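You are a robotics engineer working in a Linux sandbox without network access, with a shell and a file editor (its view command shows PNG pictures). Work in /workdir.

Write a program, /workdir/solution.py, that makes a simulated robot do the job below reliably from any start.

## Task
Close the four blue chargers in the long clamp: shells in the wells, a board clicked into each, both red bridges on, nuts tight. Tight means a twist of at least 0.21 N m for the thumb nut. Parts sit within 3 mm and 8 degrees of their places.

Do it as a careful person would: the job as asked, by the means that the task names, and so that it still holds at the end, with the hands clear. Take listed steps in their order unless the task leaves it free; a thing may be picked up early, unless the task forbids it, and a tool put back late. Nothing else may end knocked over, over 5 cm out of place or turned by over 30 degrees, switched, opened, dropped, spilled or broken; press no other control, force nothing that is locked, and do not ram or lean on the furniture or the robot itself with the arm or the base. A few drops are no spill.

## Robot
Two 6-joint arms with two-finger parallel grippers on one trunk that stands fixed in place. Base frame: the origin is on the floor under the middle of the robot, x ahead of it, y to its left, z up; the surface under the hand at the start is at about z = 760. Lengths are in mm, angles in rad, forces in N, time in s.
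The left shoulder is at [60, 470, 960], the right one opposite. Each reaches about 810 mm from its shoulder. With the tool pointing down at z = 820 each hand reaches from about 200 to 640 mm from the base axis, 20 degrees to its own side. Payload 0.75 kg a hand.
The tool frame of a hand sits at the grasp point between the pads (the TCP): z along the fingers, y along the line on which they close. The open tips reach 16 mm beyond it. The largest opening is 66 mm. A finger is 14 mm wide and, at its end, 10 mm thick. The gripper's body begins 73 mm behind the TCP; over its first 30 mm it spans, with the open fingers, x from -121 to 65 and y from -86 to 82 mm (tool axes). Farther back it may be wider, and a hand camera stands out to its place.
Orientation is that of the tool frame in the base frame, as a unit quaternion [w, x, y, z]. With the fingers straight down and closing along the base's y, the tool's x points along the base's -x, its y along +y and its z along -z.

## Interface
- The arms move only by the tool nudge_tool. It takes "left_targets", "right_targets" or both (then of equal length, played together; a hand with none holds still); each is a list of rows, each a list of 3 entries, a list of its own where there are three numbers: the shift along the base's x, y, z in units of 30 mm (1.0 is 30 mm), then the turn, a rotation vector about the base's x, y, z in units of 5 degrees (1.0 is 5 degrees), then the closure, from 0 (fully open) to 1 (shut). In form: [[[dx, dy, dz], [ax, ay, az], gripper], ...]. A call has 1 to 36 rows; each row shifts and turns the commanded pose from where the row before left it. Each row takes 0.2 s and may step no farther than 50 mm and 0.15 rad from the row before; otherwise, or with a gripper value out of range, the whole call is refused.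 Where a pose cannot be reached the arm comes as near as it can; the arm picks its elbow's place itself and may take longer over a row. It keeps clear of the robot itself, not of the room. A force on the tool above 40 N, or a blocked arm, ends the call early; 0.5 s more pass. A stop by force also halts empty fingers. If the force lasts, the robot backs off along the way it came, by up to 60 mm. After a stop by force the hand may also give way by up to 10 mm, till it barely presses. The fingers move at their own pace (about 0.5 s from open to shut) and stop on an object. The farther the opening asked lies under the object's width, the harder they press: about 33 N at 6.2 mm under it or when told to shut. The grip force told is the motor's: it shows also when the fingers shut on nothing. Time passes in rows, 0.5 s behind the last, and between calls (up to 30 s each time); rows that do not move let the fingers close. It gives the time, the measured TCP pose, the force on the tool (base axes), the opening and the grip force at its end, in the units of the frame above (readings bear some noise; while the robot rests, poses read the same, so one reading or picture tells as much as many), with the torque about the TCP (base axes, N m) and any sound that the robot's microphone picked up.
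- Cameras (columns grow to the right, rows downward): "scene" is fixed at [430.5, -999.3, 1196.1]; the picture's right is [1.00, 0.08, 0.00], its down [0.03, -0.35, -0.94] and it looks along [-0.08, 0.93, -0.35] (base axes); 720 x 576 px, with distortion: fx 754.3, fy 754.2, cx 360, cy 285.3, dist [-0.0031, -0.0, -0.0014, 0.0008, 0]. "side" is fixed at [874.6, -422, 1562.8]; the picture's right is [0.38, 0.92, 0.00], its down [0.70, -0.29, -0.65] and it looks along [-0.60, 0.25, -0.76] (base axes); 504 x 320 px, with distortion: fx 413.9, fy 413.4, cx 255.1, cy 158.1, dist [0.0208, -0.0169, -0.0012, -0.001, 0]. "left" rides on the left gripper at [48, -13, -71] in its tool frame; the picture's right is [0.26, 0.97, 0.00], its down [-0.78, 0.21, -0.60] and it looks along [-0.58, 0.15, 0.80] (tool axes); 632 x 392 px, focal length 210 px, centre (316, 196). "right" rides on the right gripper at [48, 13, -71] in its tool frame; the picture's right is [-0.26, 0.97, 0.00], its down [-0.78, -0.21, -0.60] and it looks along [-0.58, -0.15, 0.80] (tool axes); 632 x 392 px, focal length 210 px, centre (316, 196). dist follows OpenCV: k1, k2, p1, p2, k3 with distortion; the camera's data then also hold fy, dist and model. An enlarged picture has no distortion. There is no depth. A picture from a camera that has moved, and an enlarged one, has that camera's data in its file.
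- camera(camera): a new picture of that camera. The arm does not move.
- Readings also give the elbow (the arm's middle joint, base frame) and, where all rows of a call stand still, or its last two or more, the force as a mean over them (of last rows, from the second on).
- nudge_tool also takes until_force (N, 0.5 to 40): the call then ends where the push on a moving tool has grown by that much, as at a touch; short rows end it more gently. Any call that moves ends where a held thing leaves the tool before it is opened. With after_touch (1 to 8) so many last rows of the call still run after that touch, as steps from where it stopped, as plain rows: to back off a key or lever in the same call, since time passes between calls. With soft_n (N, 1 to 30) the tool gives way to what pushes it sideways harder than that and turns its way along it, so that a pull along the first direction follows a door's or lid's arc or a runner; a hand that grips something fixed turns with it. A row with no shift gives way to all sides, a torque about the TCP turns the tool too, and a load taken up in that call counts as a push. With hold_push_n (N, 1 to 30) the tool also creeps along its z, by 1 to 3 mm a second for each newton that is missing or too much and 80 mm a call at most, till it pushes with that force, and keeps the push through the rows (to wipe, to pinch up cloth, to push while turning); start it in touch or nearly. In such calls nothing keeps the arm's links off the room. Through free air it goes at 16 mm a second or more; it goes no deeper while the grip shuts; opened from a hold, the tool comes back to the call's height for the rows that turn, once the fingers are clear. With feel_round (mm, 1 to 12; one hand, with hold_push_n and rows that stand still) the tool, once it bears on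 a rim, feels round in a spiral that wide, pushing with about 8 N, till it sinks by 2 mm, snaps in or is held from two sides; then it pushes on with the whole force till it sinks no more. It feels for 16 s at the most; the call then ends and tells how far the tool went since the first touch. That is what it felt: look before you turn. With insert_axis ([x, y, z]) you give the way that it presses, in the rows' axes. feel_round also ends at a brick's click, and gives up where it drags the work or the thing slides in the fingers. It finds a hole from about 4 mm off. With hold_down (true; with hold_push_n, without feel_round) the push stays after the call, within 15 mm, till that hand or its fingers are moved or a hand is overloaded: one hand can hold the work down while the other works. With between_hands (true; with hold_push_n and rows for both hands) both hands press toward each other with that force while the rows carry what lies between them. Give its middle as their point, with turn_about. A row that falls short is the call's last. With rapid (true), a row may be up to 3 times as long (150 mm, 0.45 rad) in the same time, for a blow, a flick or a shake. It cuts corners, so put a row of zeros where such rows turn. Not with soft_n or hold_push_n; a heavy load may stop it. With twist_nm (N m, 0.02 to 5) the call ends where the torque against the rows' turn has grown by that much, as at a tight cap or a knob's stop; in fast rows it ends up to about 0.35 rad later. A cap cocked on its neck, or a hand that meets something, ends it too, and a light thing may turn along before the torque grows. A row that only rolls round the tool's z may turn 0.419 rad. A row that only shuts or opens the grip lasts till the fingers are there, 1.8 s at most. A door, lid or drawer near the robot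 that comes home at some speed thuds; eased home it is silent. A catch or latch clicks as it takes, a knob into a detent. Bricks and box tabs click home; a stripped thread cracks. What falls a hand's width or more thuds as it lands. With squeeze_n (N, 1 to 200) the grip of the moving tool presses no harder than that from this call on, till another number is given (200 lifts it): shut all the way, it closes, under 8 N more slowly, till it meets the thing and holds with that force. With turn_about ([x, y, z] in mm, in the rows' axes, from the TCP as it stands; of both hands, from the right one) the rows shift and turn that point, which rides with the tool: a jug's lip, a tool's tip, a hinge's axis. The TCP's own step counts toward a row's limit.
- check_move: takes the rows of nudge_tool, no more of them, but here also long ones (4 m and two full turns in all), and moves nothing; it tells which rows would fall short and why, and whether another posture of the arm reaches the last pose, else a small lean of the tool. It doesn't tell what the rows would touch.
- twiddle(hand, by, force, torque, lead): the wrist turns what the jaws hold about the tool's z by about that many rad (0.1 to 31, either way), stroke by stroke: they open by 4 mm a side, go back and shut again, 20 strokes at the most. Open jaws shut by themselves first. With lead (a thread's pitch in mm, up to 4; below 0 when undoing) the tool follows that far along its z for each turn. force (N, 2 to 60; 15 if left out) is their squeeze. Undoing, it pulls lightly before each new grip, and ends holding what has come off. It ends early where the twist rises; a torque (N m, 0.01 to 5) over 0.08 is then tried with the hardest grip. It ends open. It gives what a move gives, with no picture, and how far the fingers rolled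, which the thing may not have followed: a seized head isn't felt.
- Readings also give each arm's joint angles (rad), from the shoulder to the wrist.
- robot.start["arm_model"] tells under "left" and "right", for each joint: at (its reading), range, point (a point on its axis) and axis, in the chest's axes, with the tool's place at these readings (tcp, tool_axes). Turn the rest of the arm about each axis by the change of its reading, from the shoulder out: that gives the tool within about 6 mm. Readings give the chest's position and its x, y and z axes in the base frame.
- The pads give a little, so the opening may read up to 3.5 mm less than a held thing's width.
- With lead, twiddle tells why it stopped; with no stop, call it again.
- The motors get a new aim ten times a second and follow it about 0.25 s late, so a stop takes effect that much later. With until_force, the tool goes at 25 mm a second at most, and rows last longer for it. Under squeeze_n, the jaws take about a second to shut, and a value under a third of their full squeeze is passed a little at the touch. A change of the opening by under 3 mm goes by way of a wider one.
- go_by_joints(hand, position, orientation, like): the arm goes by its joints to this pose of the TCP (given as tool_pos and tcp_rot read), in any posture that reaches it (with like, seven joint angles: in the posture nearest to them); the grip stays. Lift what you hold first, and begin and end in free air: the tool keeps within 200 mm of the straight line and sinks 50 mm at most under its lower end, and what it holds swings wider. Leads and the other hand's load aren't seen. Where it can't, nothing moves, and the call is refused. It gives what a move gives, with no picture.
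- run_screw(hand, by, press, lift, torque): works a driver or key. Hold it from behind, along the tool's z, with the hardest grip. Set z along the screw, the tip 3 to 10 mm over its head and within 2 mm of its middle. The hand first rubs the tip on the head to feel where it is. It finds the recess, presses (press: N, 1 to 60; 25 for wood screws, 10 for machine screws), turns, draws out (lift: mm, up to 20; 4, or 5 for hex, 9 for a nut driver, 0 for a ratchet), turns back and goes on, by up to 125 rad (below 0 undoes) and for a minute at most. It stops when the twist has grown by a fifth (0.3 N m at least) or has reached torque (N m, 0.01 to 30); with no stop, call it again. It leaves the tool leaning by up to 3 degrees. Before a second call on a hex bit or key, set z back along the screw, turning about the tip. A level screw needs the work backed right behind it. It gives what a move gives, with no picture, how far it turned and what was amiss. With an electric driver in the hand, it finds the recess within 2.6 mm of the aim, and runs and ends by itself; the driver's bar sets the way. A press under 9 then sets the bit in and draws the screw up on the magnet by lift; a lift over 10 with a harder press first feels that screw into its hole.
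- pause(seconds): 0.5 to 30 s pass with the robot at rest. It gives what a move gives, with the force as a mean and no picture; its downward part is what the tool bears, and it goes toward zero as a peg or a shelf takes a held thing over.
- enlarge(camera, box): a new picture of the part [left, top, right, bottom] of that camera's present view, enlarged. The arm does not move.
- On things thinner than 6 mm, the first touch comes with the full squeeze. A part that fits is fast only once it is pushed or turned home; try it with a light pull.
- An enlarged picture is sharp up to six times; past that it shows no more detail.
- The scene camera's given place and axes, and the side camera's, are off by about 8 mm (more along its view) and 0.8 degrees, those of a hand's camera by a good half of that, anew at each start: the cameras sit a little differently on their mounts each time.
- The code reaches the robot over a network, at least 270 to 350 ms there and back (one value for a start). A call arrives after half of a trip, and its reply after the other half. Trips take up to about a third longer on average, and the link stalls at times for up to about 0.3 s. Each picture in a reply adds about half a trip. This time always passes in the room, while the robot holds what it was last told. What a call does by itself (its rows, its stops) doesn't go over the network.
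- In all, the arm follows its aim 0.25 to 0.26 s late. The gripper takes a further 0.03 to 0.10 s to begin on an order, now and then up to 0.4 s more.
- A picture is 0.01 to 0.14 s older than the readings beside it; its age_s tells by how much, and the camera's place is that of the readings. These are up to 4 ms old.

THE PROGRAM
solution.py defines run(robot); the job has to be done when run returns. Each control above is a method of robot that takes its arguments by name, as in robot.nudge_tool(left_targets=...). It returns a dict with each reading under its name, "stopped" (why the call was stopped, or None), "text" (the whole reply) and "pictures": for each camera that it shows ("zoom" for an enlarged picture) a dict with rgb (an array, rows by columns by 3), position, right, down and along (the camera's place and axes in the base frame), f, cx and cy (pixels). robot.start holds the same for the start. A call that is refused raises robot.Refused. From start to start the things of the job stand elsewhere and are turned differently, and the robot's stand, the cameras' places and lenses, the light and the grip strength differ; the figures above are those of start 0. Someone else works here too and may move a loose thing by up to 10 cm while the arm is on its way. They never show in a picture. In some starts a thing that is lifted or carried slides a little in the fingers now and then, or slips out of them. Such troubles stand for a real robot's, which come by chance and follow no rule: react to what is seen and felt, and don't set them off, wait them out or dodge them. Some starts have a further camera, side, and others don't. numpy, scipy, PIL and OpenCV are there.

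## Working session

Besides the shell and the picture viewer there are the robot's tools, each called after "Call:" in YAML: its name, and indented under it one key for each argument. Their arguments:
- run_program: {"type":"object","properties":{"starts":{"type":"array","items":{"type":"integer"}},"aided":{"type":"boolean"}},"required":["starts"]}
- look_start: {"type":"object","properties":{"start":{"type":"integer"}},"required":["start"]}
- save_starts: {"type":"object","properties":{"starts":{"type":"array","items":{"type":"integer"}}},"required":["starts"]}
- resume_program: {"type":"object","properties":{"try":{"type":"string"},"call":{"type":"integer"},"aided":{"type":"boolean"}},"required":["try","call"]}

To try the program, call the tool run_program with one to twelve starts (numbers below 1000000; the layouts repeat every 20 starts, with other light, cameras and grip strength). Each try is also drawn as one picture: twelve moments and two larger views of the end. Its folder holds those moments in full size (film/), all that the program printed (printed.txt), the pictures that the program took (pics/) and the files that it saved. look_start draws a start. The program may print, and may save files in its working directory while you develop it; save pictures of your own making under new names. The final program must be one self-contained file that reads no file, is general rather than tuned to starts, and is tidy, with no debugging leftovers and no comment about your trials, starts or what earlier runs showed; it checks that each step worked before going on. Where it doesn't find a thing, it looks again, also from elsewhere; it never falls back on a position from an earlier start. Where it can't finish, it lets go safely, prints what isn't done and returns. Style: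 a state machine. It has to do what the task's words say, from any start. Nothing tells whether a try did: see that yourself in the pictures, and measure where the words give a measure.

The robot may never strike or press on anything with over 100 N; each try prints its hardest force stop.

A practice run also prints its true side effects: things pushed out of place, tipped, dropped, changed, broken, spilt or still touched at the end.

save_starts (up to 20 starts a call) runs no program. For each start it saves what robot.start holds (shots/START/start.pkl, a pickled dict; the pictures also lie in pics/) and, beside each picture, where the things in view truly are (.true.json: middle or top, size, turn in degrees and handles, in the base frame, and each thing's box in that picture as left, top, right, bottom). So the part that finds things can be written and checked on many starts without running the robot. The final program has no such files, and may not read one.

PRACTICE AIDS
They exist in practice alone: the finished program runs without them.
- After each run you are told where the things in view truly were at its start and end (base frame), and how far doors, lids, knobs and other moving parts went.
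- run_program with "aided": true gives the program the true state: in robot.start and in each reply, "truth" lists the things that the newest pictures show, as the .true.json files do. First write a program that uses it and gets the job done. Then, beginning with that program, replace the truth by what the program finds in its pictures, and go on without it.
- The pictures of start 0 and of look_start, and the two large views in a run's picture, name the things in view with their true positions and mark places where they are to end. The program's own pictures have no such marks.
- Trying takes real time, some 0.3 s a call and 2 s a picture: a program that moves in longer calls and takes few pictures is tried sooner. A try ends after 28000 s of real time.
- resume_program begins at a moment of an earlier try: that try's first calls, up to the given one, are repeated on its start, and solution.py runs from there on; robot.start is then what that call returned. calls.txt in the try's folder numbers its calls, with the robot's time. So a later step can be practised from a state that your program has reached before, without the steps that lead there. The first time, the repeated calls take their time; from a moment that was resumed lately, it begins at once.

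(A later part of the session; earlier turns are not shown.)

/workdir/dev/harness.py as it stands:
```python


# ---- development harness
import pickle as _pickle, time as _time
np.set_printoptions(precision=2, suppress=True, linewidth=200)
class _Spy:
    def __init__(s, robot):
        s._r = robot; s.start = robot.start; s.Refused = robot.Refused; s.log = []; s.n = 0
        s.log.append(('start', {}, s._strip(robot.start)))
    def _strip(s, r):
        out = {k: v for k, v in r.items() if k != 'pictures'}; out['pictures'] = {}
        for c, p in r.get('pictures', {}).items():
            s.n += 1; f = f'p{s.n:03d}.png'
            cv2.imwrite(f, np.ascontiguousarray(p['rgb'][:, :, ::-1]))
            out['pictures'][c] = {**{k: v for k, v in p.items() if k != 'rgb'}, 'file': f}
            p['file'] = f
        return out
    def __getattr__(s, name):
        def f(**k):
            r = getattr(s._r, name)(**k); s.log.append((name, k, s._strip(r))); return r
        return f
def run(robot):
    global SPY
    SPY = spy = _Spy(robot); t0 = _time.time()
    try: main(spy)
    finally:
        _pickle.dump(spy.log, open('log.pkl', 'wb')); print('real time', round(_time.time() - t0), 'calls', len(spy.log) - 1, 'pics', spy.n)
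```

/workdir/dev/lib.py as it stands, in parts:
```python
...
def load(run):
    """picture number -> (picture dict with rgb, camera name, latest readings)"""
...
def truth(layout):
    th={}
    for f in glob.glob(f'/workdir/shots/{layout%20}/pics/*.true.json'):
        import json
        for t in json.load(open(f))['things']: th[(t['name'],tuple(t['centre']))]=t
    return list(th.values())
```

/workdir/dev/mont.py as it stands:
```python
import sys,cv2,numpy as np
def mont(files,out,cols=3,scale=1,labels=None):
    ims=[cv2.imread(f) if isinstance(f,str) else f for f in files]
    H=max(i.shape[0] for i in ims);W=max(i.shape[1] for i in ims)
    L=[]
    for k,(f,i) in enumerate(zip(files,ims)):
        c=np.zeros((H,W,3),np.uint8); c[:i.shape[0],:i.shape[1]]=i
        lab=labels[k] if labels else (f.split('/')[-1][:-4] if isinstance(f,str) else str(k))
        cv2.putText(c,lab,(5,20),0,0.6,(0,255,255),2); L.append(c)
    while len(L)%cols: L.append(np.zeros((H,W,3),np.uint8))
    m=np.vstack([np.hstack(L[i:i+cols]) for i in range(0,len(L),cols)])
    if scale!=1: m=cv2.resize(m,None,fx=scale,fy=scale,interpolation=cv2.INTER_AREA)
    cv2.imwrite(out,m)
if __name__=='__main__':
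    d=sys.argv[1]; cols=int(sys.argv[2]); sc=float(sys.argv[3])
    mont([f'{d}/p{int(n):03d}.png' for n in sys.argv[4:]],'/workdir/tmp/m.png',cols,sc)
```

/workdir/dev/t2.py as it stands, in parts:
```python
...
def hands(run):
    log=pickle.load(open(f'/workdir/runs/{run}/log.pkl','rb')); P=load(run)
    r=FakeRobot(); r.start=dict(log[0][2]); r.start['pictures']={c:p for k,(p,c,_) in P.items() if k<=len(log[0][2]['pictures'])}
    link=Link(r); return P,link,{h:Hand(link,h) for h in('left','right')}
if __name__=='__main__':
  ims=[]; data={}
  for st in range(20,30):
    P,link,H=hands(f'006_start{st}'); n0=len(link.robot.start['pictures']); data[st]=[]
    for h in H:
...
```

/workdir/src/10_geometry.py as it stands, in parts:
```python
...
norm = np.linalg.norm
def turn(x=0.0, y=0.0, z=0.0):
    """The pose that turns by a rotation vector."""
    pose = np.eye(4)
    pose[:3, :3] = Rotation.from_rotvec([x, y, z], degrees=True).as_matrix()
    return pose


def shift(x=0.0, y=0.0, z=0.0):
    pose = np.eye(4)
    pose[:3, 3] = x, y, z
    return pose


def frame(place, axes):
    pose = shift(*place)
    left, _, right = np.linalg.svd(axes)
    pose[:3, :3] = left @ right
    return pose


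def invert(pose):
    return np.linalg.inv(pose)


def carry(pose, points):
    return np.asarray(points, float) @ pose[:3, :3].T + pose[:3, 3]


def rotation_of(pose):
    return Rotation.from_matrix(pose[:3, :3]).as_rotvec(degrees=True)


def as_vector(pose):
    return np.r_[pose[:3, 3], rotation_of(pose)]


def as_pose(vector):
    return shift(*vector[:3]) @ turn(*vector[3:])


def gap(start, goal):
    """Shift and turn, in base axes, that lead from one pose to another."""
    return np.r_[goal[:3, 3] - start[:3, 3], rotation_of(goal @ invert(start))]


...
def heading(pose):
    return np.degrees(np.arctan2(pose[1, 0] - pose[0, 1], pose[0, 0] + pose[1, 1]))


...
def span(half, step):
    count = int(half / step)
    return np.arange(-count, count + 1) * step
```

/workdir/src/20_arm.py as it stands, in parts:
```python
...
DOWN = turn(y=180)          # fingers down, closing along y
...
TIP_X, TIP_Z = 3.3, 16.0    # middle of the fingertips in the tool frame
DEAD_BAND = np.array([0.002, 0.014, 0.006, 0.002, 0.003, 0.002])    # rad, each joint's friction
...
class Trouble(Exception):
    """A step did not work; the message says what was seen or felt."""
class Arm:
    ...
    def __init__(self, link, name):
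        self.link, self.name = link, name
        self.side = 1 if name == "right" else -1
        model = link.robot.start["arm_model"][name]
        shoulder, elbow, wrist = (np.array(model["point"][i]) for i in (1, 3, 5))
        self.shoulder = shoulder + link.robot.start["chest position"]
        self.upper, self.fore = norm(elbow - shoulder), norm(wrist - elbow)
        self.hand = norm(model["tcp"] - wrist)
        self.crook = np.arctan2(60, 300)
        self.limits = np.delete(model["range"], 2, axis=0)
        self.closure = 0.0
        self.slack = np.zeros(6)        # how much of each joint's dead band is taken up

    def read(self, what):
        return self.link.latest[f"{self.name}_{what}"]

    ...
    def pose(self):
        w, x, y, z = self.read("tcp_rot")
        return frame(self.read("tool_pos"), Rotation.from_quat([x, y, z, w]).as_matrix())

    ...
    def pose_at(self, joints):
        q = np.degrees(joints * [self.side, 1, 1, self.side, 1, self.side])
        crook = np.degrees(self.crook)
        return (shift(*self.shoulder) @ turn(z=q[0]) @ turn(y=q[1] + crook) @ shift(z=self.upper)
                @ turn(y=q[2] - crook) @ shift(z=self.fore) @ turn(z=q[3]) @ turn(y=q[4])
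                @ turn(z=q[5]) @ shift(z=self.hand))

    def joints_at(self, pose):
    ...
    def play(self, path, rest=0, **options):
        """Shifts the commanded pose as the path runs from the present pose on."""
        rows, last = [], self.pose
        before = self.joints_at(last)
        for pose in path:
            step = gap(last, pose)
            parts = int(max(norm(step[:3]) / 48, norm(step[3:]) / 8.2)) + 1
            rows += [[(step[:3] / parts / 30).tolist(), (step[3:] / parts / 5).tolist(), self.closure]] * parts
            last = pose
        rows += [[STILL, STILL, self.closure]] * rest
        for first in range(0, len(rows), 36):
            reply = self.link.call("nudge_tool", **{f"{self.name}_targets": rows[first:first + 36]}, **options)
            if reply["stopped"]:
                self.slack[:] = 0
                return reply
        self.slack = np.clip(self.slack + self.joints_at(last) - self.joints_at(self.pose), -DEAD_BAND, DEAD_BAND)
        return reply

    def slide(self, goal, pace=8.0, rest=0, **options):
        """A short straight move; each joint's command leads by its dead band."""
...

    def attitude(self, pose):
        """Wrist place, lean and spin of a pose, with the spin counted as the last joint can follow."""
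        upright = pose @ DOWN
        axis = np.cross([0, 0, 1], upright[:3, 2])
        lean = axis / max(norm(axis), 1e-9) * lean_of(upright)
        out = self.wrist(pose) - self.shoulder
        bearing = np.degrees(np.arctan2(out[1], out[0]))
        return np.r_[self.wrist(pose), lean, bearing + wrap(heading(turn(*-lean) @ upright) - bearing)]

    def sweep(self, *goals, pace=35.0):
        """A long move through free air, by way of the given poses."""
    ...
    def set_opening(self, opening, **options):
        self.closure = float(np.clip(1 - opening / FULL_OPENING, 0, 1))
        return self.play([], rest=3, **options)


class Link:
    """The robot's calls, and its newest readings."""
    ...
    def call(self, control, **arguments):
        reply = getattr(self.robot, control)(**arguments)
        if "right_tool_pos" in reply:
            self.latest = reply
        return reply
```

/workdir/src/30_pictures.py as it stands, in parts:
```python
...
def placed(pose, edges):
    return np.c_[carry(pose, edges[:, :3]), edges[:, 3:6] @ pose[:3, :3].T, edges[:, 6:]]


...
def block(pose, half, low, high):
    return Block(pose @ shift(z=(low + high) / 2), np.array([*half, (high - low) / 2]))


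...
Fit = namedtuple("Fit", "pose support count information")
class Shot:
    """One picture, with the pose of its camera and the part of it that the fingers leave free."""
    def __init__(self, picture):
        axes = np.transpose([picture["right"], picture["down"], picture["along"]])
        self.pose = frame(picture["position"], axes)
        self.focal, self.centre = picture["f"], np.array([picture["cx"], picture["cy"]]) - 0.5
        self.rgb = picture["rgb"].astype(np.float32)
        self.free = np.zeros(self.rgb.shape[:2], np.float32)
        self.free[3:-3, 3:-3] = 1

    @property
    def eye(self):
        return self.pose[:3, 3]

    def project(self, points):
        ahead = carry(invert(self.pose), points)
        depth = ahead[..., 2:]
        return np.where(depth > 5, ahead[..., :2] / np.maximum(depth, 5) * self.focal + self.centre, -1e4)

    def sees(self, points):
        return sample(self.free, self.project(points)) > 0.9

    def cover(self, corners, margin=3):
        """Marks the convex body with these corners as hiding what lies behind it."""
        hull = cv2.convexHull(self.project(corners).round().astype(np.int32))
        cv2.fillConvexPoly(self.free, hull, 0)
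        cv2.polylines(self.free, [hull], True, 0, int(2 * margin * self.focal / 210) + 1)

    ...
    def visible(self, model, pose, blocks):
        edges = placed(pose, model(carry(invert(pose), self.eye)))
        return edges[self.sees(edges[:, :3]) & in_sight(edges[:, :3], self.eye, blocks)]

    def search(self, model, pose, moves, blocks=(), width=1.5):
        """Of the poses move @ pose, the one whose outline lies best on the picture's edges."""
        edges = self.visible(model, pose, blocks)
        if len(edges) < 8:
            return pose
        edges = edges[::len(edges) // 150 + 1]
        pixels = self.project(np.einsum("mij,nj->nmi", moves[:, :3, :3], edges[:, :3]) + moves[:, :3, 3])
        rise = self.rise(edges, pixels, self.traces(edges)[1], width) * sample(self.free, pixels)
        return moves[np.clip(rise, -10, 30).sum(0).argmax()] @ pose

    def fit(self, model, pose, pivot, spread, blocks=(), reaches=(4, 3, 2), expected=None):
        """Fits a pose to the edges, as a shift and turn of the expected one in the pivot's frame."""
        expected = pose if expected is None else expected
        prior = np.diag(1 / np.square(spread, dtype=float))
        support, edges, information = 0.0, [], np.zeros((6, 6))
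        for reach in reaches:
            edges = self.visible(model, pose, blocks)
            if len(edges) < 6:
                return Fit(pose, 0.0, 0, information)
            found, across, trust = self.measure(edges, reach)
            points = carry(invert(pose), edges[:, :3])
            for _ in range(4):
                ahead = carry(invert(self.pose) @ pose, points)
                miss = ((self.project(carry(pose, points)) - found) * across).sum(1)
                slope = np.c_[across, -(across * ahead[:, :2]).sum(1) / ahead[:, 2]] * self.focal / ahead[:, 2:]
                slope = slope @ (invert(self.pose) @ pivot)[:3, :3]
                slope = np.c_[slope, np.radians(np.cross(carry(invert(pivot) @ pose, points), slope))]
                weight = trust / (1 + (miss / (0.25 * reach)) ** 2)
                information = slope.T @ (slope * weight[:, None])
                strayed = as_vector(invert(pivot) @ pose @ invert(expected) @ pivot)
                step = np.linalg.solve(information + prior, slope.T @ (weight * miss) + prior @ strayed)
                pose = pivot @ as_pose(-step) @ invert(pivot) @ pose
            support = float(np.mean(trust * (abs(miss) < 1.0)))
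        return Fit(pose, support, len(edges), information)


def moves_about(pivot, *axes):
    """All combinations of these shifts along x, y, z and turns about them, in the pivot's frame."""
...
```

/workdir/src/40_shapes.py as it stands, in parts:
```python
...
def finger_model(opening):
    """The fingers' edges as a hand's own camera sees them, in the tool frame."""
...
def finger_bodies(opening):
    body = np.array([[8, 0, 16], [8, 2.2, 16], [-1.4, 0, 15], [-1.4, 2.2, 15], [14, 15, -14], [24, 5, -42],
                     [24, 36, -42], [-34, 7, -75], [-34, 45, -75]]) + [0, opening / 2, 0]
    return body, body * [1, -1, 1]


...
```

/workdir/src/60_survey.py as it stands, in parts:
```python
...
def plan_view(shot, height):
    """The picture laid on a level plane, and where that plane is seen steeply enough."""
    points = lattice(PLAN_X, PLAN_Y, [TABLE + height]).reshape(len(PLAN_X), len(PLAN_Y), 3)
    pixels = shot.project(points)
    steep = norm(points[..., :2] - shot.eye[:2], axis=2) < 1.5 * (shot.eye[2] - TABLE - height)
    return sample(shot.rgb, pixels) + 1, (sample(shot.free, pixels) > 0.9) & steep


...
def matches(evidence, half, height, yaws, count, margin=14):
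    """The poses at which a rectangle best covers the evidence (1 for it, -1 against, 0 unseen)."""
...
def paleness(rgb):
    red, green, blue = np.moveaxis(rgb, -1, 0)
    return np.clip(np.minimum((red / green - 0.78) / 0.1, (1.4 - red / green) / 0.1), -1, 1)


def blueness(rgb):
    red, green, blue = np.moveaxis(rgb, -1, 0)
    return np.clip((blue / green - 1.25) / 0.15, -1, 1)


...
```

View /workdir/tmp/m.png

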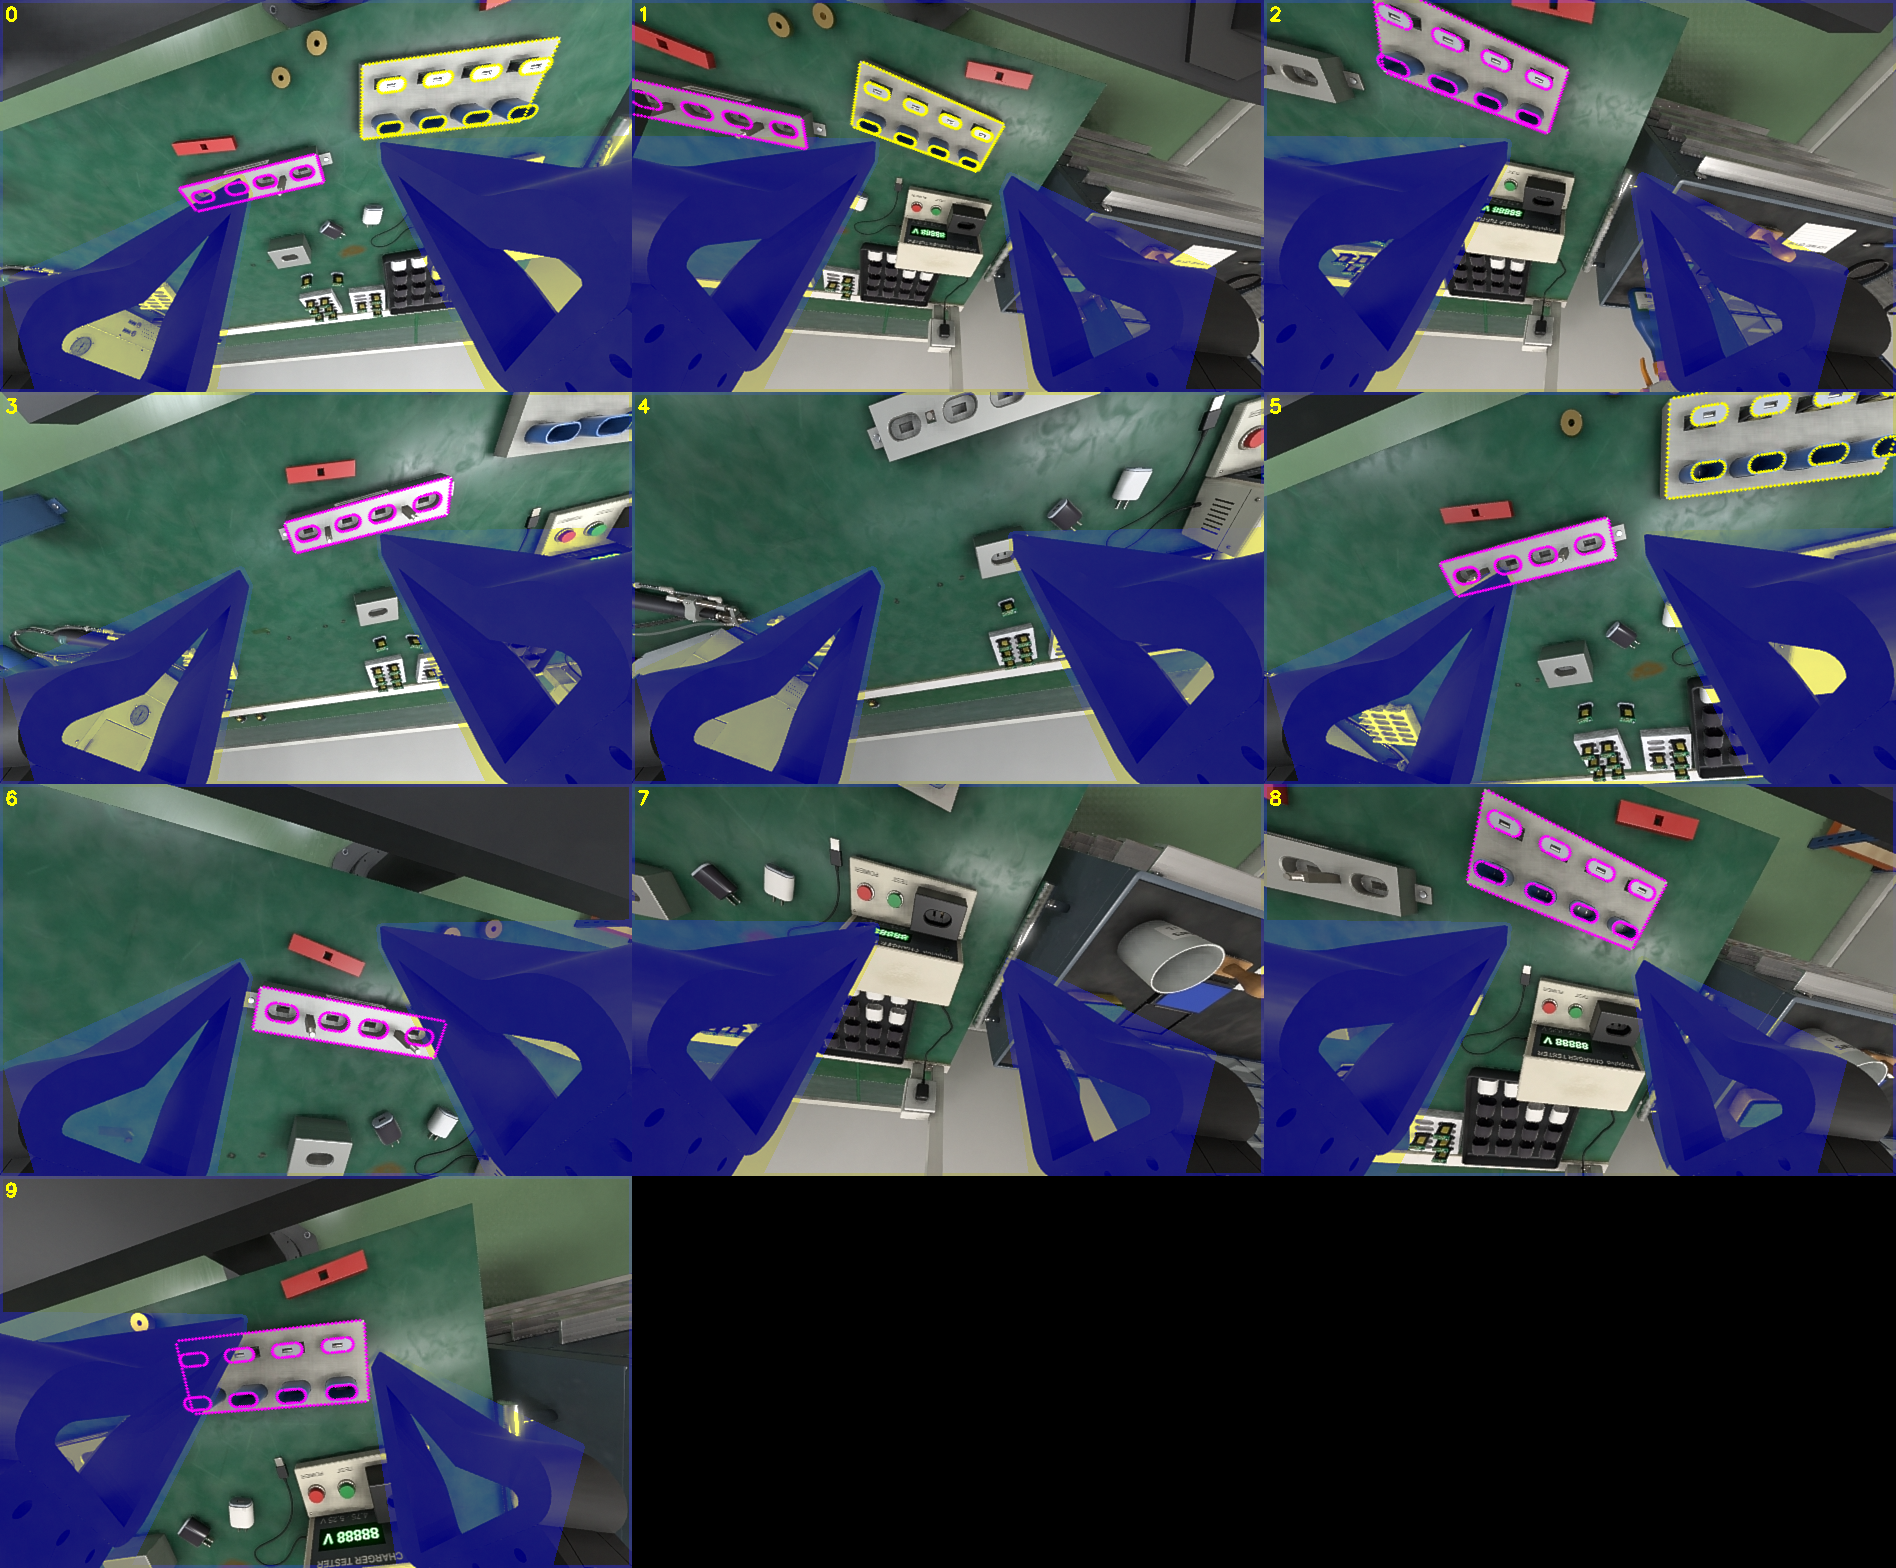

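```bash
cd /workdir && cat > dev/t3.py <<'E'
from lib import *
from t2 import hands
from scipy.optimize import least_squares
P0,link,H=hands('006_start20'); R=H['right']
P=load('003_start12'); G,par=pickle.load(open('/workdir/tmp/Cs2.pkl','rb'))
good=[1,2,3,4,5,6,13,14,15,16,17,18,19,20,21,22,23,24,25,26,33,35,36,41,42,43,44,45,46,47,48]
good=[k for k in good if P[k][1] in('right','zoom') or True]
D=[]
for k in sorted(G):
    p,c,r=P[k]; s=Shot(p)
    if norm(s.eye-r['right_tool_pos'])>100: continue
    tool=s.pose@invert(R.told_mount); D.append((k,R.joints_at(tool),invert(G[k]),s.pose))
def links(q):
    q=np.degrees(q); c=np.degrees(R.crook); T=shift(*R.shoulder); out=[]
    for M,ax in((turn(z=q[0]),2),(turn(y=q[1]+c),1),(shift(z=R.upper)@turn(y=q[2]-c),1),(shift(z=R.fore)@turn(z=q[3]),2),(turn(y=q[4]),1),(turn(z=q[5]),2)):
        T=T@M; out.append((T,ax))
    return out
def torque(q):
    L=links(q); masses=[(1,carry(L[1][0],[0,0,200]),.8),(2,carry(L[2][0],[0,0,150]),.8),(4,carry(L[4][0],[0,0,50]),.3),(5,carry(L[5][0],[-10,0,100]),.7)]
    return np.array([sum(np.cross(p-T[:3,3],[0,0,-9.81*m])@T[:3,ax] for j,p,m in masses if j>=i)/1000 for i,(T,ax) in enumerate(L)])
for mode in range(4):
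    def res(v):
        out=[]
        for k,q,C,Cr in D:
            t=torque(q); d=np.radians(v[:6])
            if mode>=1: d=d+np.radians(v[12:18])*t
            if mode>=2: d=d+v[18:24]*.01*q
            M=R.pose_at(q+d)@R.told_mount@as_pose(v[6:12])
            if mode>=3: M=shift(*R.shoulder)@as_pose(v[24:30])@shift(*-R.shoulder)@M
            cl=shift(460,-200,795)
            e=as_vector(invert(cl)@M@invert(C)@cl); e[:3]=carry(M@invert(C),carry(C,[0,0,150]))-carry(C,[0,0,150])
            out.append(e/[.5,.5,.5,.15,.15,.15])
        return np.r_[np.ravel(out),v/np.r_[[2]*6,3,3,6,.3,.3,.3,[1]*6,[2]*6,3,3,3,.5,.5,.5]]
    s=least_squares(res,np.zeros(30),loss='soft_l1'); e=res(s.x)[:6*len(D)].reshape(-1,6)*[.5,.5,.5,.15,.15,.15]
    print(mode,s.x.reshape(-1,6)); print(np.median(abs(e),0),np.percentile(abs(e),85,axis=0))
for d,x in zip(D,e): print(d[0],x,end=' | ')
E
time python3 dev/t3.py
```

```text
0 [[ 0.54  0.22 -0.29 -1.8   0.34  1.33]
 [-1.87  3.21 -4.66  0.53  0.    0.05]
 [ 0.    0.    0.    0.    0.    0.  ]
 [ 0.    0.    0.    0.    0.    0.  ]
 [ 0.    0.    0.    0.    0.    0.  ]]
[0.45 0.36 0.39 0.18 0.22 0.04] [1.27 1.27 1.   0.36 0.8  0.11]
1 [[ 0.54  0.14 -0.11 -1.8   0.34  1.33]
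 [-1.87  3.25 -4.71  0.53 -0.    0.05]
 [ 0.    0.01 -0.04 -0.05 -0.22  0.04]
 [ 0.    0.    0.    0.    0.    0.  ]
 [ 0.    0.    0.    0.    0.    0.  ]]
[0.45 0.42 0.41 0.18 0.22 0.04] [1.25 1.28 0.97 0.35 0.83 0.11]
2 [[ 0.71 -0.45 -0.81 -1.79  0.27  1.36]
 [-1.87  3.29 -4.64  0.51  0.01  0.06]
 [ 0.    0.12  0.07  0.46 -0.11 -0.02]
 [-0.5  -1.01  0.3   0.49  0.11 -0.05]
 [ 0.    0.    0.    0.    0.    0.  ]]
[0.4  0.27 0.4  0.18 0.23 0.07] [1.08 0.9  1.03 0.35 0.8  0.15]
3 [[ 0.42  0.73 -0.22 -1.62  0.36  1.19]
 [-2.    2.96 -3.98  0.56 -0.02  0.03]
 [-0.   -0.08  0.18 -0.11 -0.19  0.02]
 [ 0.02  0.6  -0.16 -0.28 -0.29 -0.03]
 [ 1.52  1.66  0.38  0.07 -0.49  0.03]]
[0.35 0.32 0.38 0.11 0.21 0.03] [1.09 0.87 0.83 0.3  0.78 0.1 ]
1 [-2.9   0.64  0.57 -0.24 -0.76 -0.1 ] | 2 [ 0.59 -0.1  -0.01 -0.01  0.33 -0.01] | 3 [-0.    0.1   0.48 -0.03  0.03  0.02] | 4 [ 0.09 -0.04 -0.2   0.05 -0.07  0.05] | 5 [ 0.1  -0.02  0.54 -0.07  0.09 -0.02] | 6 [ 0.29 -0.33  0.14  0.33  0.1   0.12] | 7 [-0.43  0.72  0.83 -0.15 -0.01 -0.08] | 8 [ 0.51 -0.38 -0.39 -0.03  0.35 -0.05] | 9 [ 0.63 -0.09 -0.53  0.2   0.87 -0.  ] | 10 [ 0.82 -0.55 -1.48  0.01  0.74 -0.02] | 11 [-0.72 -0.18  0.42 -0.   -0.32 -0.04] | 12 [ 0.57 -1.29  0.09  0.42  0.62  0.17] | 13 [-0.5  -0.64 -0.06 -0.03 -0.41 -0.03] | 14 [ 1.77  0.48  0.19  0.06  1.76 -0.01] | 15 [-0.35 -0.55  0.62 -0.08 -0.2  -0.04] | 16 [ 1.09  0.63 -0.06  0.12  0.96 -0.01] | 17 [-0.18 -0.16  0.03 -0.04 -0.05 -0.01] | 18 [-0.04  0.07 -0.58  0.11 -0.1   0.04] | 19 [-0.23  0.07  0.01  0.   -0.01  0.02] | 20 [-0.27  0.23 -0.24  0.12 -0.15  0.01] | 21 [-0.15 -0.01  0.43 -0.01 -0.07  0.01] | 22 [-0.25  0.36  0.02 -0.02 -0.17  0.01] | 23 [ 0.37 -0.31  0.54 -0.02  0.17 -0.02] | 24 [ 0.22 -0.05 -0.33 -0.03  0.05  0.05] | 25 [-0.18  0.1   0.58 -0.05 -0.01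 -0.03] | 26 [ 0.01 -0.09 -0.24  0.05 -0.03  0.01] | 27 [-1.96 -0.21 -0.79  0.24 -1.71  0.12] | 28 [-0.33 -0.25 -1.48  0.1  -0.66  0.01] | 29 [-0.07  0.94  0.56 -0.48 -0.02 -0.07] | 30 [ 0.45 -0.87 -0.31 -0.17  0.4   0.  ] | 31 [-0.56  0.95  0.05 -0.27 -0.34 -0.02] | 32 [ 1.33  1.24  0.36 -0.2   1.18  0.  ] | 33 [-1.09  0.51 -0.01 -0.04 -0.71  0.01] | 34 [ 0.76 -0.76  0.39  0.84  0.77  0.03] | 35 [ 0.2  -0.05  0.12 -0.03  0.07  0.04] | 36 [-0.13 -0.38 -0.57  0.13 -0.21  0.1 ] | 37 [-0.95  0.26 -0.2  -0.38 -0.54 -0.06] | 38 [ 1.91  0.61  0.58 -0.14  2.01 -0.04] | 39 [-0.56  0.42  0.33 -0.12 -0.31 -0.04] | 40 [ 0.4   0.15 -0.63  0.19  0.33 -0.02] | 41 [ 0.09  0.32 -0.02 -0.09  0.06  0.01] | 42 [ 0.18 -0.07 -0.88  0.23 -0.    0.06] | 43 [ 0.21 -0.32 -0.05  0.01  0.12  0.02] | 44 [ 0.34 -0.17 -0.24 -0.09  0.04  0.09] | 45 [ 0.17 -0.15  0.05  0.04  0.04  0.02] | 46 [ 0.33  0.02 -0.28  0.03  0.19  0.04] | 47 [ 0.02 -0.49  0.38  0.03 -0.01  0.03] | 48 [ 0.15 -0.49 -0.21  0.15  0.06  0.08] | 49 [-2.26  2.68 -4.25 -0.76 -1.57 -0.37] | 50 [-2.18 -1.91 -9.99  0.3  -2.44  0.03] | 51 [-0.21 -0.23 -1.1   0.42 -0.75  0.22] | 52 [-0.43  2.38  1.61 -1.11  0.22 -0.81] | 53 [-0.48  1.14  0.8  -0.2  -0.06 -0.16] | 54 [ 0.1  -0.1   1.04  0.14  0.52  0.08] | 
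real	4m36.038s
user	4m20.273s
sys	0m0.597s
```

```bash
cd /workdir && python3 - <<'E'
import re
p='src/10_geometry.py'; s=open(p).read()
s=s.replace('pose[:3, :3] = Rotation.from_rotvec([x, y, z], degrees=True).as_matrix()','pose[:3, :3] = cv2.Rodrigues(np.radians([x, y, z]))[0]')
s=s.replace('''    return Rotation.from_matrix(pose[:3, :3]).as_rotvec(degrees=True)''','''    return Rotation.from_matrix(pose[:3, :3]).as_rotvec(degrees=True)''')
open(p,'w').write(s)

p='src/20_arm.py'; s=open(p).read()
s=s.replace('''        self.closure = 0.0
''','''        self.offsets = np.zeros(6)      # true joint angles less their readings
        self.closure = 0.0
''')
s=s.replace('''    @property
    def pose(self):
        w, x, y, z = self.read("tcp_rot")
        return frame(self.read("tool_pos"), Rotation.from_quat([x, y, z, w]).as_matrix())
''','''    @property
    def told(self):
        w, x, y, z = self.read("tcp_rot")
        return frame(self.read("tool_pos"), Rotation.from_quat([x, y, z, w]).as_matrix())

    @property
    def pose(self):
        return self.pose_at(self.joints_at(self.told) + self.offsets)
''')
s=s.replace('''        rows, last = [], self.pose
        before = self.joints_at(last)
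        for pose in path:
            step = gap(last, pose)
''','''        rows, last = [], self.told
        for pose in path:
            pose = self.pose_at(self.joints_at(pose) - self.offsets)
            step = gap(last, pose)
''')
s=s.replace('self.joints_at(last) - self.joints_at(self.pose), -DEAD_BAND','self.joints_at(last) - self.joints_at(self.told), -DEAD_BAND')
open(p,'w').write(s)

p='src/30_pictures.py'; s=open(p).read()
s=s.replace("edges[::len(edges) // 150 + 1]","edges[::len(edges) // 100 + 1]")
s=s.replace('''        pixels = self.project(np.einsum("mij,nj->nmi", moves[:, :3, :3], edges[:, :3]) + moves[:, :3, 3])''',
'''        pixels = self.project((edges[:, :3] @ moves[:, :3, :3].reshape(-1, 3).T).reshape(len(edges), -1, 3)
                              + moves[:, :3, 3])''')
s=s.replace('''        prior = np.diag(1 / np.square(spread, dtype=float))
''','''        prior = np.linalg.inv(spread if np.ndim(spread) == 2 else np.diag(np.square(spread, dtype=float)))
''')
s=s.replace("return Fit(pose, support, len(edges), information)","return Fit(pose, support, len(edges), information + prior)")
s=s.replace("return Fit(pose, 0.0, 0, information)","return Fit(pose, 0.0, 0, prior)")
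open(p,'w').write(s)
E
cat > src/50_hand.py <<'E'
# ------------------------------------------------------------------ a hand and its camera


class Hand(Arm):
    """An arm with the camera that rides on it."""

    def __init__(self, link, name):
        super().__init__(link, name)
        self.told_mount = invert(self.told) @ Shot(link.robot.start["pictures"][name]).pose
        self.mount = self.told_mount

    def develop(self, picture):
        shot = Shot(picture)
        shot.hand, shot.joints = self, self.joints_at(shot.pose @ invert(self.told_mount))
        self.situate(shot)
        for body in finger_bodies(self.opening):
            shot.cover(carry(shot.tool, body))
        return shot

    def situate(self, shot):
        shot.tool = self.pose_at(shot.joints + self.offsets)
        shot.pose = shot.tool @ self.mount

    def find_mount(self, pictures):
        """How the camera truly sits on the hand, from the fingers in these pictures."""
        shot = Shot(pictures[0])
        shot.rgb = np.mean([60 * np.log(p["rgb"] + np.float32(10)) for p in pictures], axis=0)
        shot.pose = self.told_mount
        model = finger_model(self.opening)
        moves = moves_about(shot.pose, span(10, 1), span(10, 1), span(20, 2), [0], [0], [0])
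        tool = shot.search(model, np.eye(4), moves)
        fit = shot.fit(model, tool, shot.pose, [3, 3, 6, 0.25, 0.25, 0.25], expected=np.eye(4))
        return fit._replace(pose=invert(fit.pose) @ self.told_mount)


class Atlas:
    """A Kalman filter over both arms' joint offsets, their cameras' mounts and the two fixtures' places."""

    SLOTS = {"right": np.arange(12), "left": np.arange(12, 24), "clamp": np.arange(24, 27), "tray": np.arange(27, 30)}
    HEIGHTS = {"clamp": CLAMP_HEIGHT, "tray": TRAY_HEIGHT}
    OFFSET_SPREAD = [1.0, 1.0, 1.0, 2.5, 2.5, 2.5]
    FIT_SPREAD = [0.3, 0.3, 0.4, 0.1, 0.15, 0.05]
    DRIFT = 0.1     # degrees of offset that a radian of joint travel may bring

    def __init__(self, hands):
        self.hands, self.known, self.seen_at = hands, set(), {}
        self.state = np.zeros(30)
        self.spread = np.diag(np.square((self.OFFSET_SPREAD + [3, 3, 6, 0.25, 0.25, 0.25]) * 2 + [100, 100, 30] * 2))

    def pose(self, fixture, state=None):
        x, y, yaw = (self.state if state is None else state)[self.SLOTS[fixture]]
        return shift(x, y, TABLE + self.HEIGHTS[fixture]) @ turn(z=yaw)

    def reset(self, slots, values, covariance):
        self.state[slots] = values
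        self.spread[slots], self.spread[:, slots] = 0, 0
        self.spread[np.ix_(slots, slots)] = covariance
        self.publish()

    def set_mount(self, hand, fit):
        self.reset(self.SLOTS[hand.name][6:], as_vector(invert(hand.told_mount) @ fit.pose), invert(fit.information))

    def set_place(self, fixture, pose):
        self.reset(self.SLOTS[fixture], [*pose[:2, 3], heading(pose)], np.diag(np.square([60, 60, 20])))
        self.known.add(fixture)

    def publish(self):
        for hand in self.hands:
            own = self.state[self.SLOTS[hand.name]]
            hand.offsets, hand.mount = np.radians(own[:6]), hand.told_mount @ as_pose(own[6:])

    def linearise(self, shot, fixture, pose, state):
        """How far from the given pose the fixture should appear in the shot, and the slopes of that."""
        hand, slots = shot.hand, self.SLOTS[shot.hand.name]

        def apparent(values):
            camera = hand.pose_at(shot.joints + np.radians(values[slots[:6]])) @ hand.told_mount
            camera = camera @ as_pose(values[slots[6:]])
            return as_vector(invert(pose) @ shot.pose @ invert(camera) @ self.pose(fixture, values))

        here, slopes = apparent(state), np.zeros((6, 30))
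        for slot in (*slots, *self.SLOTS[fixture]):
            slopes[:, slot] = (apparent(state + 0.01 * np.eye(30)[slot]) - here) / 0.01
        return here, slopes

    def doubt(self, shot, fixture):
        """The covariance of where the fixture will appear in the shot."""
        slots = self.SLOTS[shot.hand.name][:6]
        travel = abs(shot.joints - self.seen_at.get(shot.hand.name, shot.joints)).sum()
        self.spread[slots, slots] += self.DRIFT ** 2 * travel
        self.seen_at[shot.hand.name] = shot.joints
        slopes = self.linearise(shot, fixture, self.pose(fixture), self.state)[1]
        return slopes @ self.spread @ slopes.T + np.diag(np.square(self.FIT_SPREAD))

    def learn(self, shot, fixture, fit):
        """Takes in a fit of the fixture, unless it is too far from what was expected."""
        noise = 4 * invert(fit.information) + np.diag(np.square(self.FIT_SPREAD))
        state = self.state
        for _ in range(3):
            here, slopes = self.linearise(shot, fixture, fit.pose, state)
            surprise = slopes @ (state - self.state) - here
            weights = invert(slopes @ self.spread @ slopes.T + noise)
            gain = self.spread @ slopes.T @ weights
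            state = self.state + gain @ surprise
        self.last = surprise @ weights @ surprise, surprise
        if surprise @ weights @ surprise > 60:
            return False
        self.state, self.spread = state, self.spread - gain @ slopes @ self.spread
        self.publish()
        shot.hand.situate(shot)
        return True


E
cat > dev/t4.py <<'E'
from lib import *
from t2 import hands
import time
def locate(A,s,name):
    model,half,height={'clamp':(clamp_model,CLAMP_HALF,CLAMP_HEIGHT),'tray':(tray_model,TRAY_HALF,TRAY_HEIGHT)}[name]
    if name in A.known:
        S=A.doubt(s,name); pose=A.pose(name)
        if len(s.visible(model,pose,()))<60: return
        if np.sqrt(S[0,0]+S[1,1])<8:
            p=s.search(model,pose,moves_about(pose,span(9,1.5),span(9,1.5),[0],[0],[0],[0]))
            f=s.fit(model,p,pose,9*S,reaches=(5,3,2),expected=pose)
            if f.support>.6: return f,A.learn(s,name,f),'l'
    rgb,seen=plan_view(s,height); ev=paleness(rgb)
    if name=='tray': ev=np.maximum(ev,blueness(rgb))
    best=None
    for sc,pose in matches(ev*seen,half,height,np.arange(-30,31,6),2):
        if sc<.35: continue
        pose=s.search(model,pose,moves_about(pose,span(8,2.6),span(24,3),span(20,10),[0],[0],span(3,3)),width=2.5)
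        f=s.fit(model,pose,pose,[20,20,15,3,3,5],reaches=(10,7,5,3,2))
        if f.support>.8 and f.count>120 and (best is None or f.support*f.count>best.support*best.count): best=f
    if best:
        if name not in A.known: A.set_place(name,best.pose)
        return best,A.learn(s,name,best),'g'
if __name__=='__main__':
  for st in range(20,30):
    t0=time.time(); P,link,H=hands(f'006_start{st}'); A=Atlas(list(H.values())); out=[]
    for h in H: A.set_mount(H[h],H[h].find_mount([p for k,(p,c,r) in P.items() if c==h][:4]))
    for k,(p,h,r) in P.items():
        if h not in H: continue
        link.latest=r; s=H[h].develop(p)
        for name in('clamp','tray'):
            o=locate(A,s,name)
            if o: out.append(f"{h[0]}{name[0]}{o[2]}{o[0].support:.1f}:{A.last[0]:.0f}")
    tr=[t for t in truth(st) if 'tray' in t['name']][0]
    print(st,round(time.time()-t0),' '.join(out)); print('   R',A.state[:6],'L',A.state[12:18],'clamp',A.state[24:27],'tray err',A.state[27:]-[*tr['centre'][:2],tr['yaw']+90],np.sqrt(np.diag(A.spread))[27:])
E
time python3 dev/t4.py
```

```text
20 9 ltg1.0:3 rcg1.0:0 rcg1.0:0 rtg1.0:0 rcl0.9:1 rtl0.9:1 ltl1.0:2 ltl0.9:2
   R [0.22 0.19 0.02 0.38 1.6  0.76] L [ 1.1   0.43  0.3  -4.02  1.58 -0.18] clamp [ 454.55 -377.33    0.29] tray err [-6.75  2.7   0.17] [2.56 2.5  0.35]
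21 4 rcg1.0:0 rtg1.0:0 lcg0.8:1 ltl1.0:0 lcl1.0:1 ltl1.0:1 rcl1.0:0 rtl1.0:0 rcl1.0:1 rcl1.0:1 rtl1.0:0 rcl0.9:0 lcl0.9:1 ltl1.0:2 ltl1.0:1
   R [ 0.29  0.28 -0.16 -0.44 -0.72  0.26] L [ 0.38  0.25  0.08 -1.36 -0.81 -0.74] clamp [ 412.69 -229.76    0.11] tray err [ 1.79  0.34 -0.24] [1.74 1.06 0.21]
22 10 ltg1.0:3 rcg1.0:1 rcg0.9:1 ltl1.0:3 ltl1.0:0 ltl0.9:0
   R [-0.05  0.04  0.23  1.79  1.7   1.07] L [ 0.22  0.17  0.35 -3.85 -0.97  3.79] clamp [ 451.22 -226.22    0.37] tray err [8.04 9.39 1.03] [6.02 6.84 1.01]
23 6 rcg1.0:3 ltg1.0:1 ltg0.9:1 rcg0.9:2 rtg1.0:6 rcl1.0:0 rcl0.9:1 rtl1.0:1 rcl0.9:0 ltl1.0:0
   R [ 2.02  0.26  0.14 -4.69 -1.52 -2.36] L [-0.91  0.05  0.07  1.73  0.87 -0.17] clamp [ 413.38 -380.25    0.47] tray err [ 0.89 -1.22  0.93] [1.82 1.41 0.25]
24 8 rcg1.0:0 ltg1.0:0 rcl1.0:0 rcl1.0:0 rcl0.9:0 rcl1.0:0 ltl1.0:1 ltl1.0:1 ltl0.9:0
   R [-0.01  0.14 -0.    1.62  0.17 -0.02] L [-0.04  0.27 -0.1   0.42 -0.64 -2.71] clamp [ 458.23 -275.95    0.49] tray err [ 2.68 -0.02 -0.04] [8.01 7.01 1.05]
25 8 rcg0.9:2 ltg0.9:1 ltl0.9:1 rcg1.0:0 rcl1.0:0 rcl0.9:2 ltl1.0:2 ltl1.0:1 ltl0.9:0
   R [ 0.14  0.14 -0.08 -0.23  2.73  0.1 ] L [ 0.07  0.22  0.16 -2.63 -0.72  2.39] clamp [ 400.31 -229.63    0.19] tray err [3.76 7.24 0.26] [6.08 6.29 1.03]
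26 4 rcg1.0:1 ltg0.9:1 ltl1.0:2 rcl1.0:1 rcl1.0:1 rcl0.9:0 rcl1.0:1 ltl1.0:1 ltl0.9:0 ltl0.9:1
   R [ 0.21  0.21  0.17 -3.35 -1.06  2.4 ] L [-0.01  0.28 -0.23  0.01 -1.74 -4.16] clamp [ 515.74 -338.69   -0.94] tray err [8.09 0.76 0.39] [8.51 7.83 1.02]
27 7 rcg0.9:2 ltg0.9:2 ltl0.9:3 rcg1.0:2 rcl0.9:1 rcl0.9:1 ltl1.0:1 lcg0.9:4 ltl1.0:1 ltl0.9:1
   R [-1.65  0.06 -0.22  2.75  0.82 -0.28] L [-0.12  0.22 -0.23  2.55 -2.78  3.91] clamp [ 463.23 -185.2    -0.71] tray err [ 6.5  -6.46 -0.61] [1.73 1.87 0.25]
28 6 rcg0.9:0 lcg0.9:3 rcl0.9:2 rcl1.0:1 rcl0.9:0 rtg1.0:0 rcl0.9:0 lcl1.0:1 ltl1.0:3
   R [ 0.52  0.19 -0.11 -2.   -0.93  1.9 ] L [ 1.14  0.45 -0.11 -2.73 -2.42  1.32] clamp [ 414.5  -282.45   -0.15] tray err [ 5.29 -2.2   0.2 ] [2.29 1.49 0.33]
29 6 rcg1.0:1 ltg0.9:1 ltl0.9:1 rcg1.0:1 rcl0.9:0 rcl1.0:0 ltl1.0:2 ltl1.0:0 ltl0.9:0
   R [0.09 0.13 0.06 0.8  2.43 1.16] L [ 0.11  0.27  0.07 -2.92  0.45 -2.34] clamp [ 451.26 -177.69    0.19] tray err [1.33 8.14 1.22] [5.71 7.03 1.04]
real	1m9.322s
user	1m10.302s
sys	0m2.525s
```

```bash
cd /workdir && python3 - <<'E'
p='src/20_arm.py'; s=open(p).read()
s=s.replace('''    def attitude(self, pose):''','''    def settle(self, goal, near=(0.5, 0.5, 1.5), tries=6):
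        """Corrects the pose in short moves until it reads as the goal."""
        for _ in range(tries):
            miss = gap(self.pose, goal)
            if np.all(abs(miss[:3]) < near) and norm(miss[3:]) < 0.6:
                return True
            if self.slide(goal, rest=1)["stopped"]:
                raise Trouble(f"the {self.name} arm was stopped in a short move")
        return False

    def attitude(self, pose):''')
open(p,'w').write(s)
E
cat > dev/common.py <<'E'
def locate(A,s,name,model=None,blocks=()):
    m0,half,height={'clamp':(clamp_model,CLAMP_HALF,CLAMP_HEIGHT),'tray':(tray_model,TRAY_HALF,TRAY_HEIGHT)}[name]
    model=model or m0
    if name in A.known:
        S=A.doubt(s,name); pose=A.pose(name)
        if len(s.visible(model,pose,blocks))<60: return
        if np.sqrt(S[0,0]+S[1,1])<8:
            p=s.search(model,pose,moves_about(pose,span(6,1),span(6,1),[0],[0],[0],[0]),blocks)
            f=s.fit(model,p,pose,4*S,blocks,reaches=(5,3,2),expected=pose)
            if f.support>.5: return f,A.learn(s,name,f),'l'
            return
    rgb,seen=plan_view(s,height); ev=paleness(rgb)
    if name=='tray': ev=np.maximum(ev,blueness(rgb))
    best=None
    for sc,pose in matches(ev*seen,half,height,np.arange(-30,31,6),2):
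        if sc<.35: continue
        pose=s.search(model,pose,moves_about(pose,span(8,2.6),span(24,3),span(20,10),[0],[0],span(3,3)),width=2.5)
        f=s.fit(model,pose,pose,[20,20,15,3,3,5],reaches=(10,7,5,3,2))
        if f.support>.8 and f.count>120 and (best is None or f.support*f.count>best.support*best.count): best=f
    if best:
        if name not in A.known: A.set_place(name,best.pose)
        return best,A.learn(s,name,best),'g'
class X:
    def __init__(s,robot):
        s.link=Link(robot); s.L,s.R=Hand(s.link,'left'),Hand(s.link,'right'); s.A=Atlas([s.L,s.R]); s.robot=robot
        s.full={'shell':[1]*4,'board':[1]*4}; s.wells=[0]*4; s.held=None
    def pic(s,h): return s.link.call('camera',camera=h.name)['pictures'][h.name]
    def tray(s,eye):
        return np.vstack([TRAY_TOP]+[placed(shift(27,y,33),MOUTH) for y,f in zip(POCKETS,s.full['shell']) if f]+[placed(shift(-27,y,21.8),CAP) for y,f in zip(POCKETS,s.full['board']) if f])
    def clamp(s,eye):
        return np.vstack([CLAMP_TOP]+[placed(shift(y=y),WELL) for y,f in zip(WELLS,s.wells) if not f])
    def digest(s,h,p):
        shot=h.develop(p); out=[]; blocks=[]
        if s.held is not None: blocks.append(block(shot.tool@s.held,(11,20),-58,1))
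        if 'clamp' in s.A.known:
            blocks+=[block(s.A.pose('clamp')@shift(y=y),(5.5,5.5),0,55) for y in POSTS]+[block(s.A.pose('clamp')@shift(y=y),(11,20),0,32) for y,f in zip(WELLS,s.wells) if f]
        for name,m in(('clamp',s.clamp),('tray',s.tray)):
            o=locate(s.A,shot,name,m,blocks)
            if o: out.append(f"{name[0]}{o[2]} {o[0].support:.2f}/{o[0].count} m{s.A.last[0]:.0f} {s.A.last[1]}")
        print(p.get('file'),*out); return shot
    def look(s,h): return s.digest(h,s.pic(h))
    def survey(s):
        L,R=s.L,s.R
        for h,poses in((L,[((300,300,1080),0,-15)]),(R,[((380,-260,1100),8,15),((490,-260,1060),8,15),((450,-200,1000),0,-60)])):
            ps=[s.robot.start['pictures'][h.name]]
            for p,pitch,yaw in poses:
                h.sweep(shift(*p)@turn(y=pitch)@turn(z=yaw)@DOWN); ps.append(s.pic(h))
            s.A.set_mount(h,h.find_mount(ps))
            for p in ps: s.digest(h,p)
        print(s.A.state.reshape(-1,6))
    def zoom(s,cam,point,mm=60):
        p=s.robot.start['pictures'][cam]; sh=Shot(p); u=sh.project(np.array([point]))[0]; r=mm*sh.focal/norm(sh.eye-point); H,W=sh.free.shape
        return s.link.call('enlarge',camera=cam,box=[int(max(u[0]-r,0)),int(max(u[1]-r*.8,0)),int(min(u[0]+r,W)),int(min(u[1]+r*.8,H))])
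    def state(s): return dict(x=s.A.state,P=s.A.spread,known=s.A.known,full=s.full,wells=s.wells,held=s.held,cl=(s.L.closure,s.R.closure),tm=(s.L.told_mount,s.R.told_mount))
    def show(s,h,tag,ref=None):
        r=s.link.latest; P=h.pose if ref is None else invert(ref)@h.pose
        print(tag,P[:3,3] if ref is None else as_vector(P),'F',h.force,'w',h.opening,r['stopped'] or '',[l for l in r['text'].split('\n') if 'sound' in l or 'hear' in l or 'click' in l] or '')
def grip_pose(top,depth,tilt=0,yaw=-90):
    """tool pose with fingertips' middle depth mm under the top"""
    return top@shift(z=-depth)@turn(x=tilt)@turn(z=yaw)@DOWN@shift(-TIP_X,0,-TIP_Z)
E
cat > dev/e5.py <<'E'
def main(robot):
    x=X(robot); x.survey(); R=x.R; A=x.A
    top=lambda:A.pose('tray')@shift(27,-90,33)
    R.sweep(shift(z=70)@grip_pose(top(),18)); R.set_opening(36); x.look(R)
    R.settle(shift(z=30)@grip_pose(top(),18)); s=x.look(R)
    f=s.fit(lambda e:MOUTH,top(),top(),[2,2,.3,.5,.5,3]); print('shell',f.support,as_vector(invert(top())@f.pose))
    g=grip_pose(f.pose,18)
    for dz in(22,12,4,0):
        R.slide(shift(z=dz)@g,pace=4,rest=1); x.show(R,f'down{dz}',g)
    x.pic(R); R.set_opening(0); x.show(R,'shut',g); x.pic(R)
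    x.held=invert(R.pose)@f.pose; x.full['shell'][0]=0; g=R.pose
    for dz in(3,8,16,30,70):
        R.slide(shift(z=dz)@g,pace=4,rest=1); x.show(R,f'up{dz}',g)
    x.look(R); x.zoom('scene',carry(R.pose,[0,0,25]),50)
    if 'side' in robot.start['pictures']: x.zoom('side',carry(R.pose,[0,0,25]),50)
    well=lambda:A.pose('clamp')@shift(y=WELLS[3])
    R.sweep(well()@shift(z=110)@invert(x.held)); x.look(R)
    R.settle(well()@shift(z=65)@invert(x.held)); x.look(R); x.zoom('scene',carry(well(),[0,0,30]),70)
    x.show(R,'hover',well()@shift(z=65)@invert(x.held))
    _pickle.dump(x.state(),open('state.pkl','wb'))
E
cat > dev/build.sh <<'E'
#!/bin/bash
# build.sh [experiment files]: concatenates the sources with the harness
cd /workdir; cat src/*.py "$@" dev/harness.py > solution.py; python3 -m py_compile solution.py
E
chmod +x dev/build.sh; dev/build.sh dev/common.py dev/e5.py
```

```text
(no output)
```

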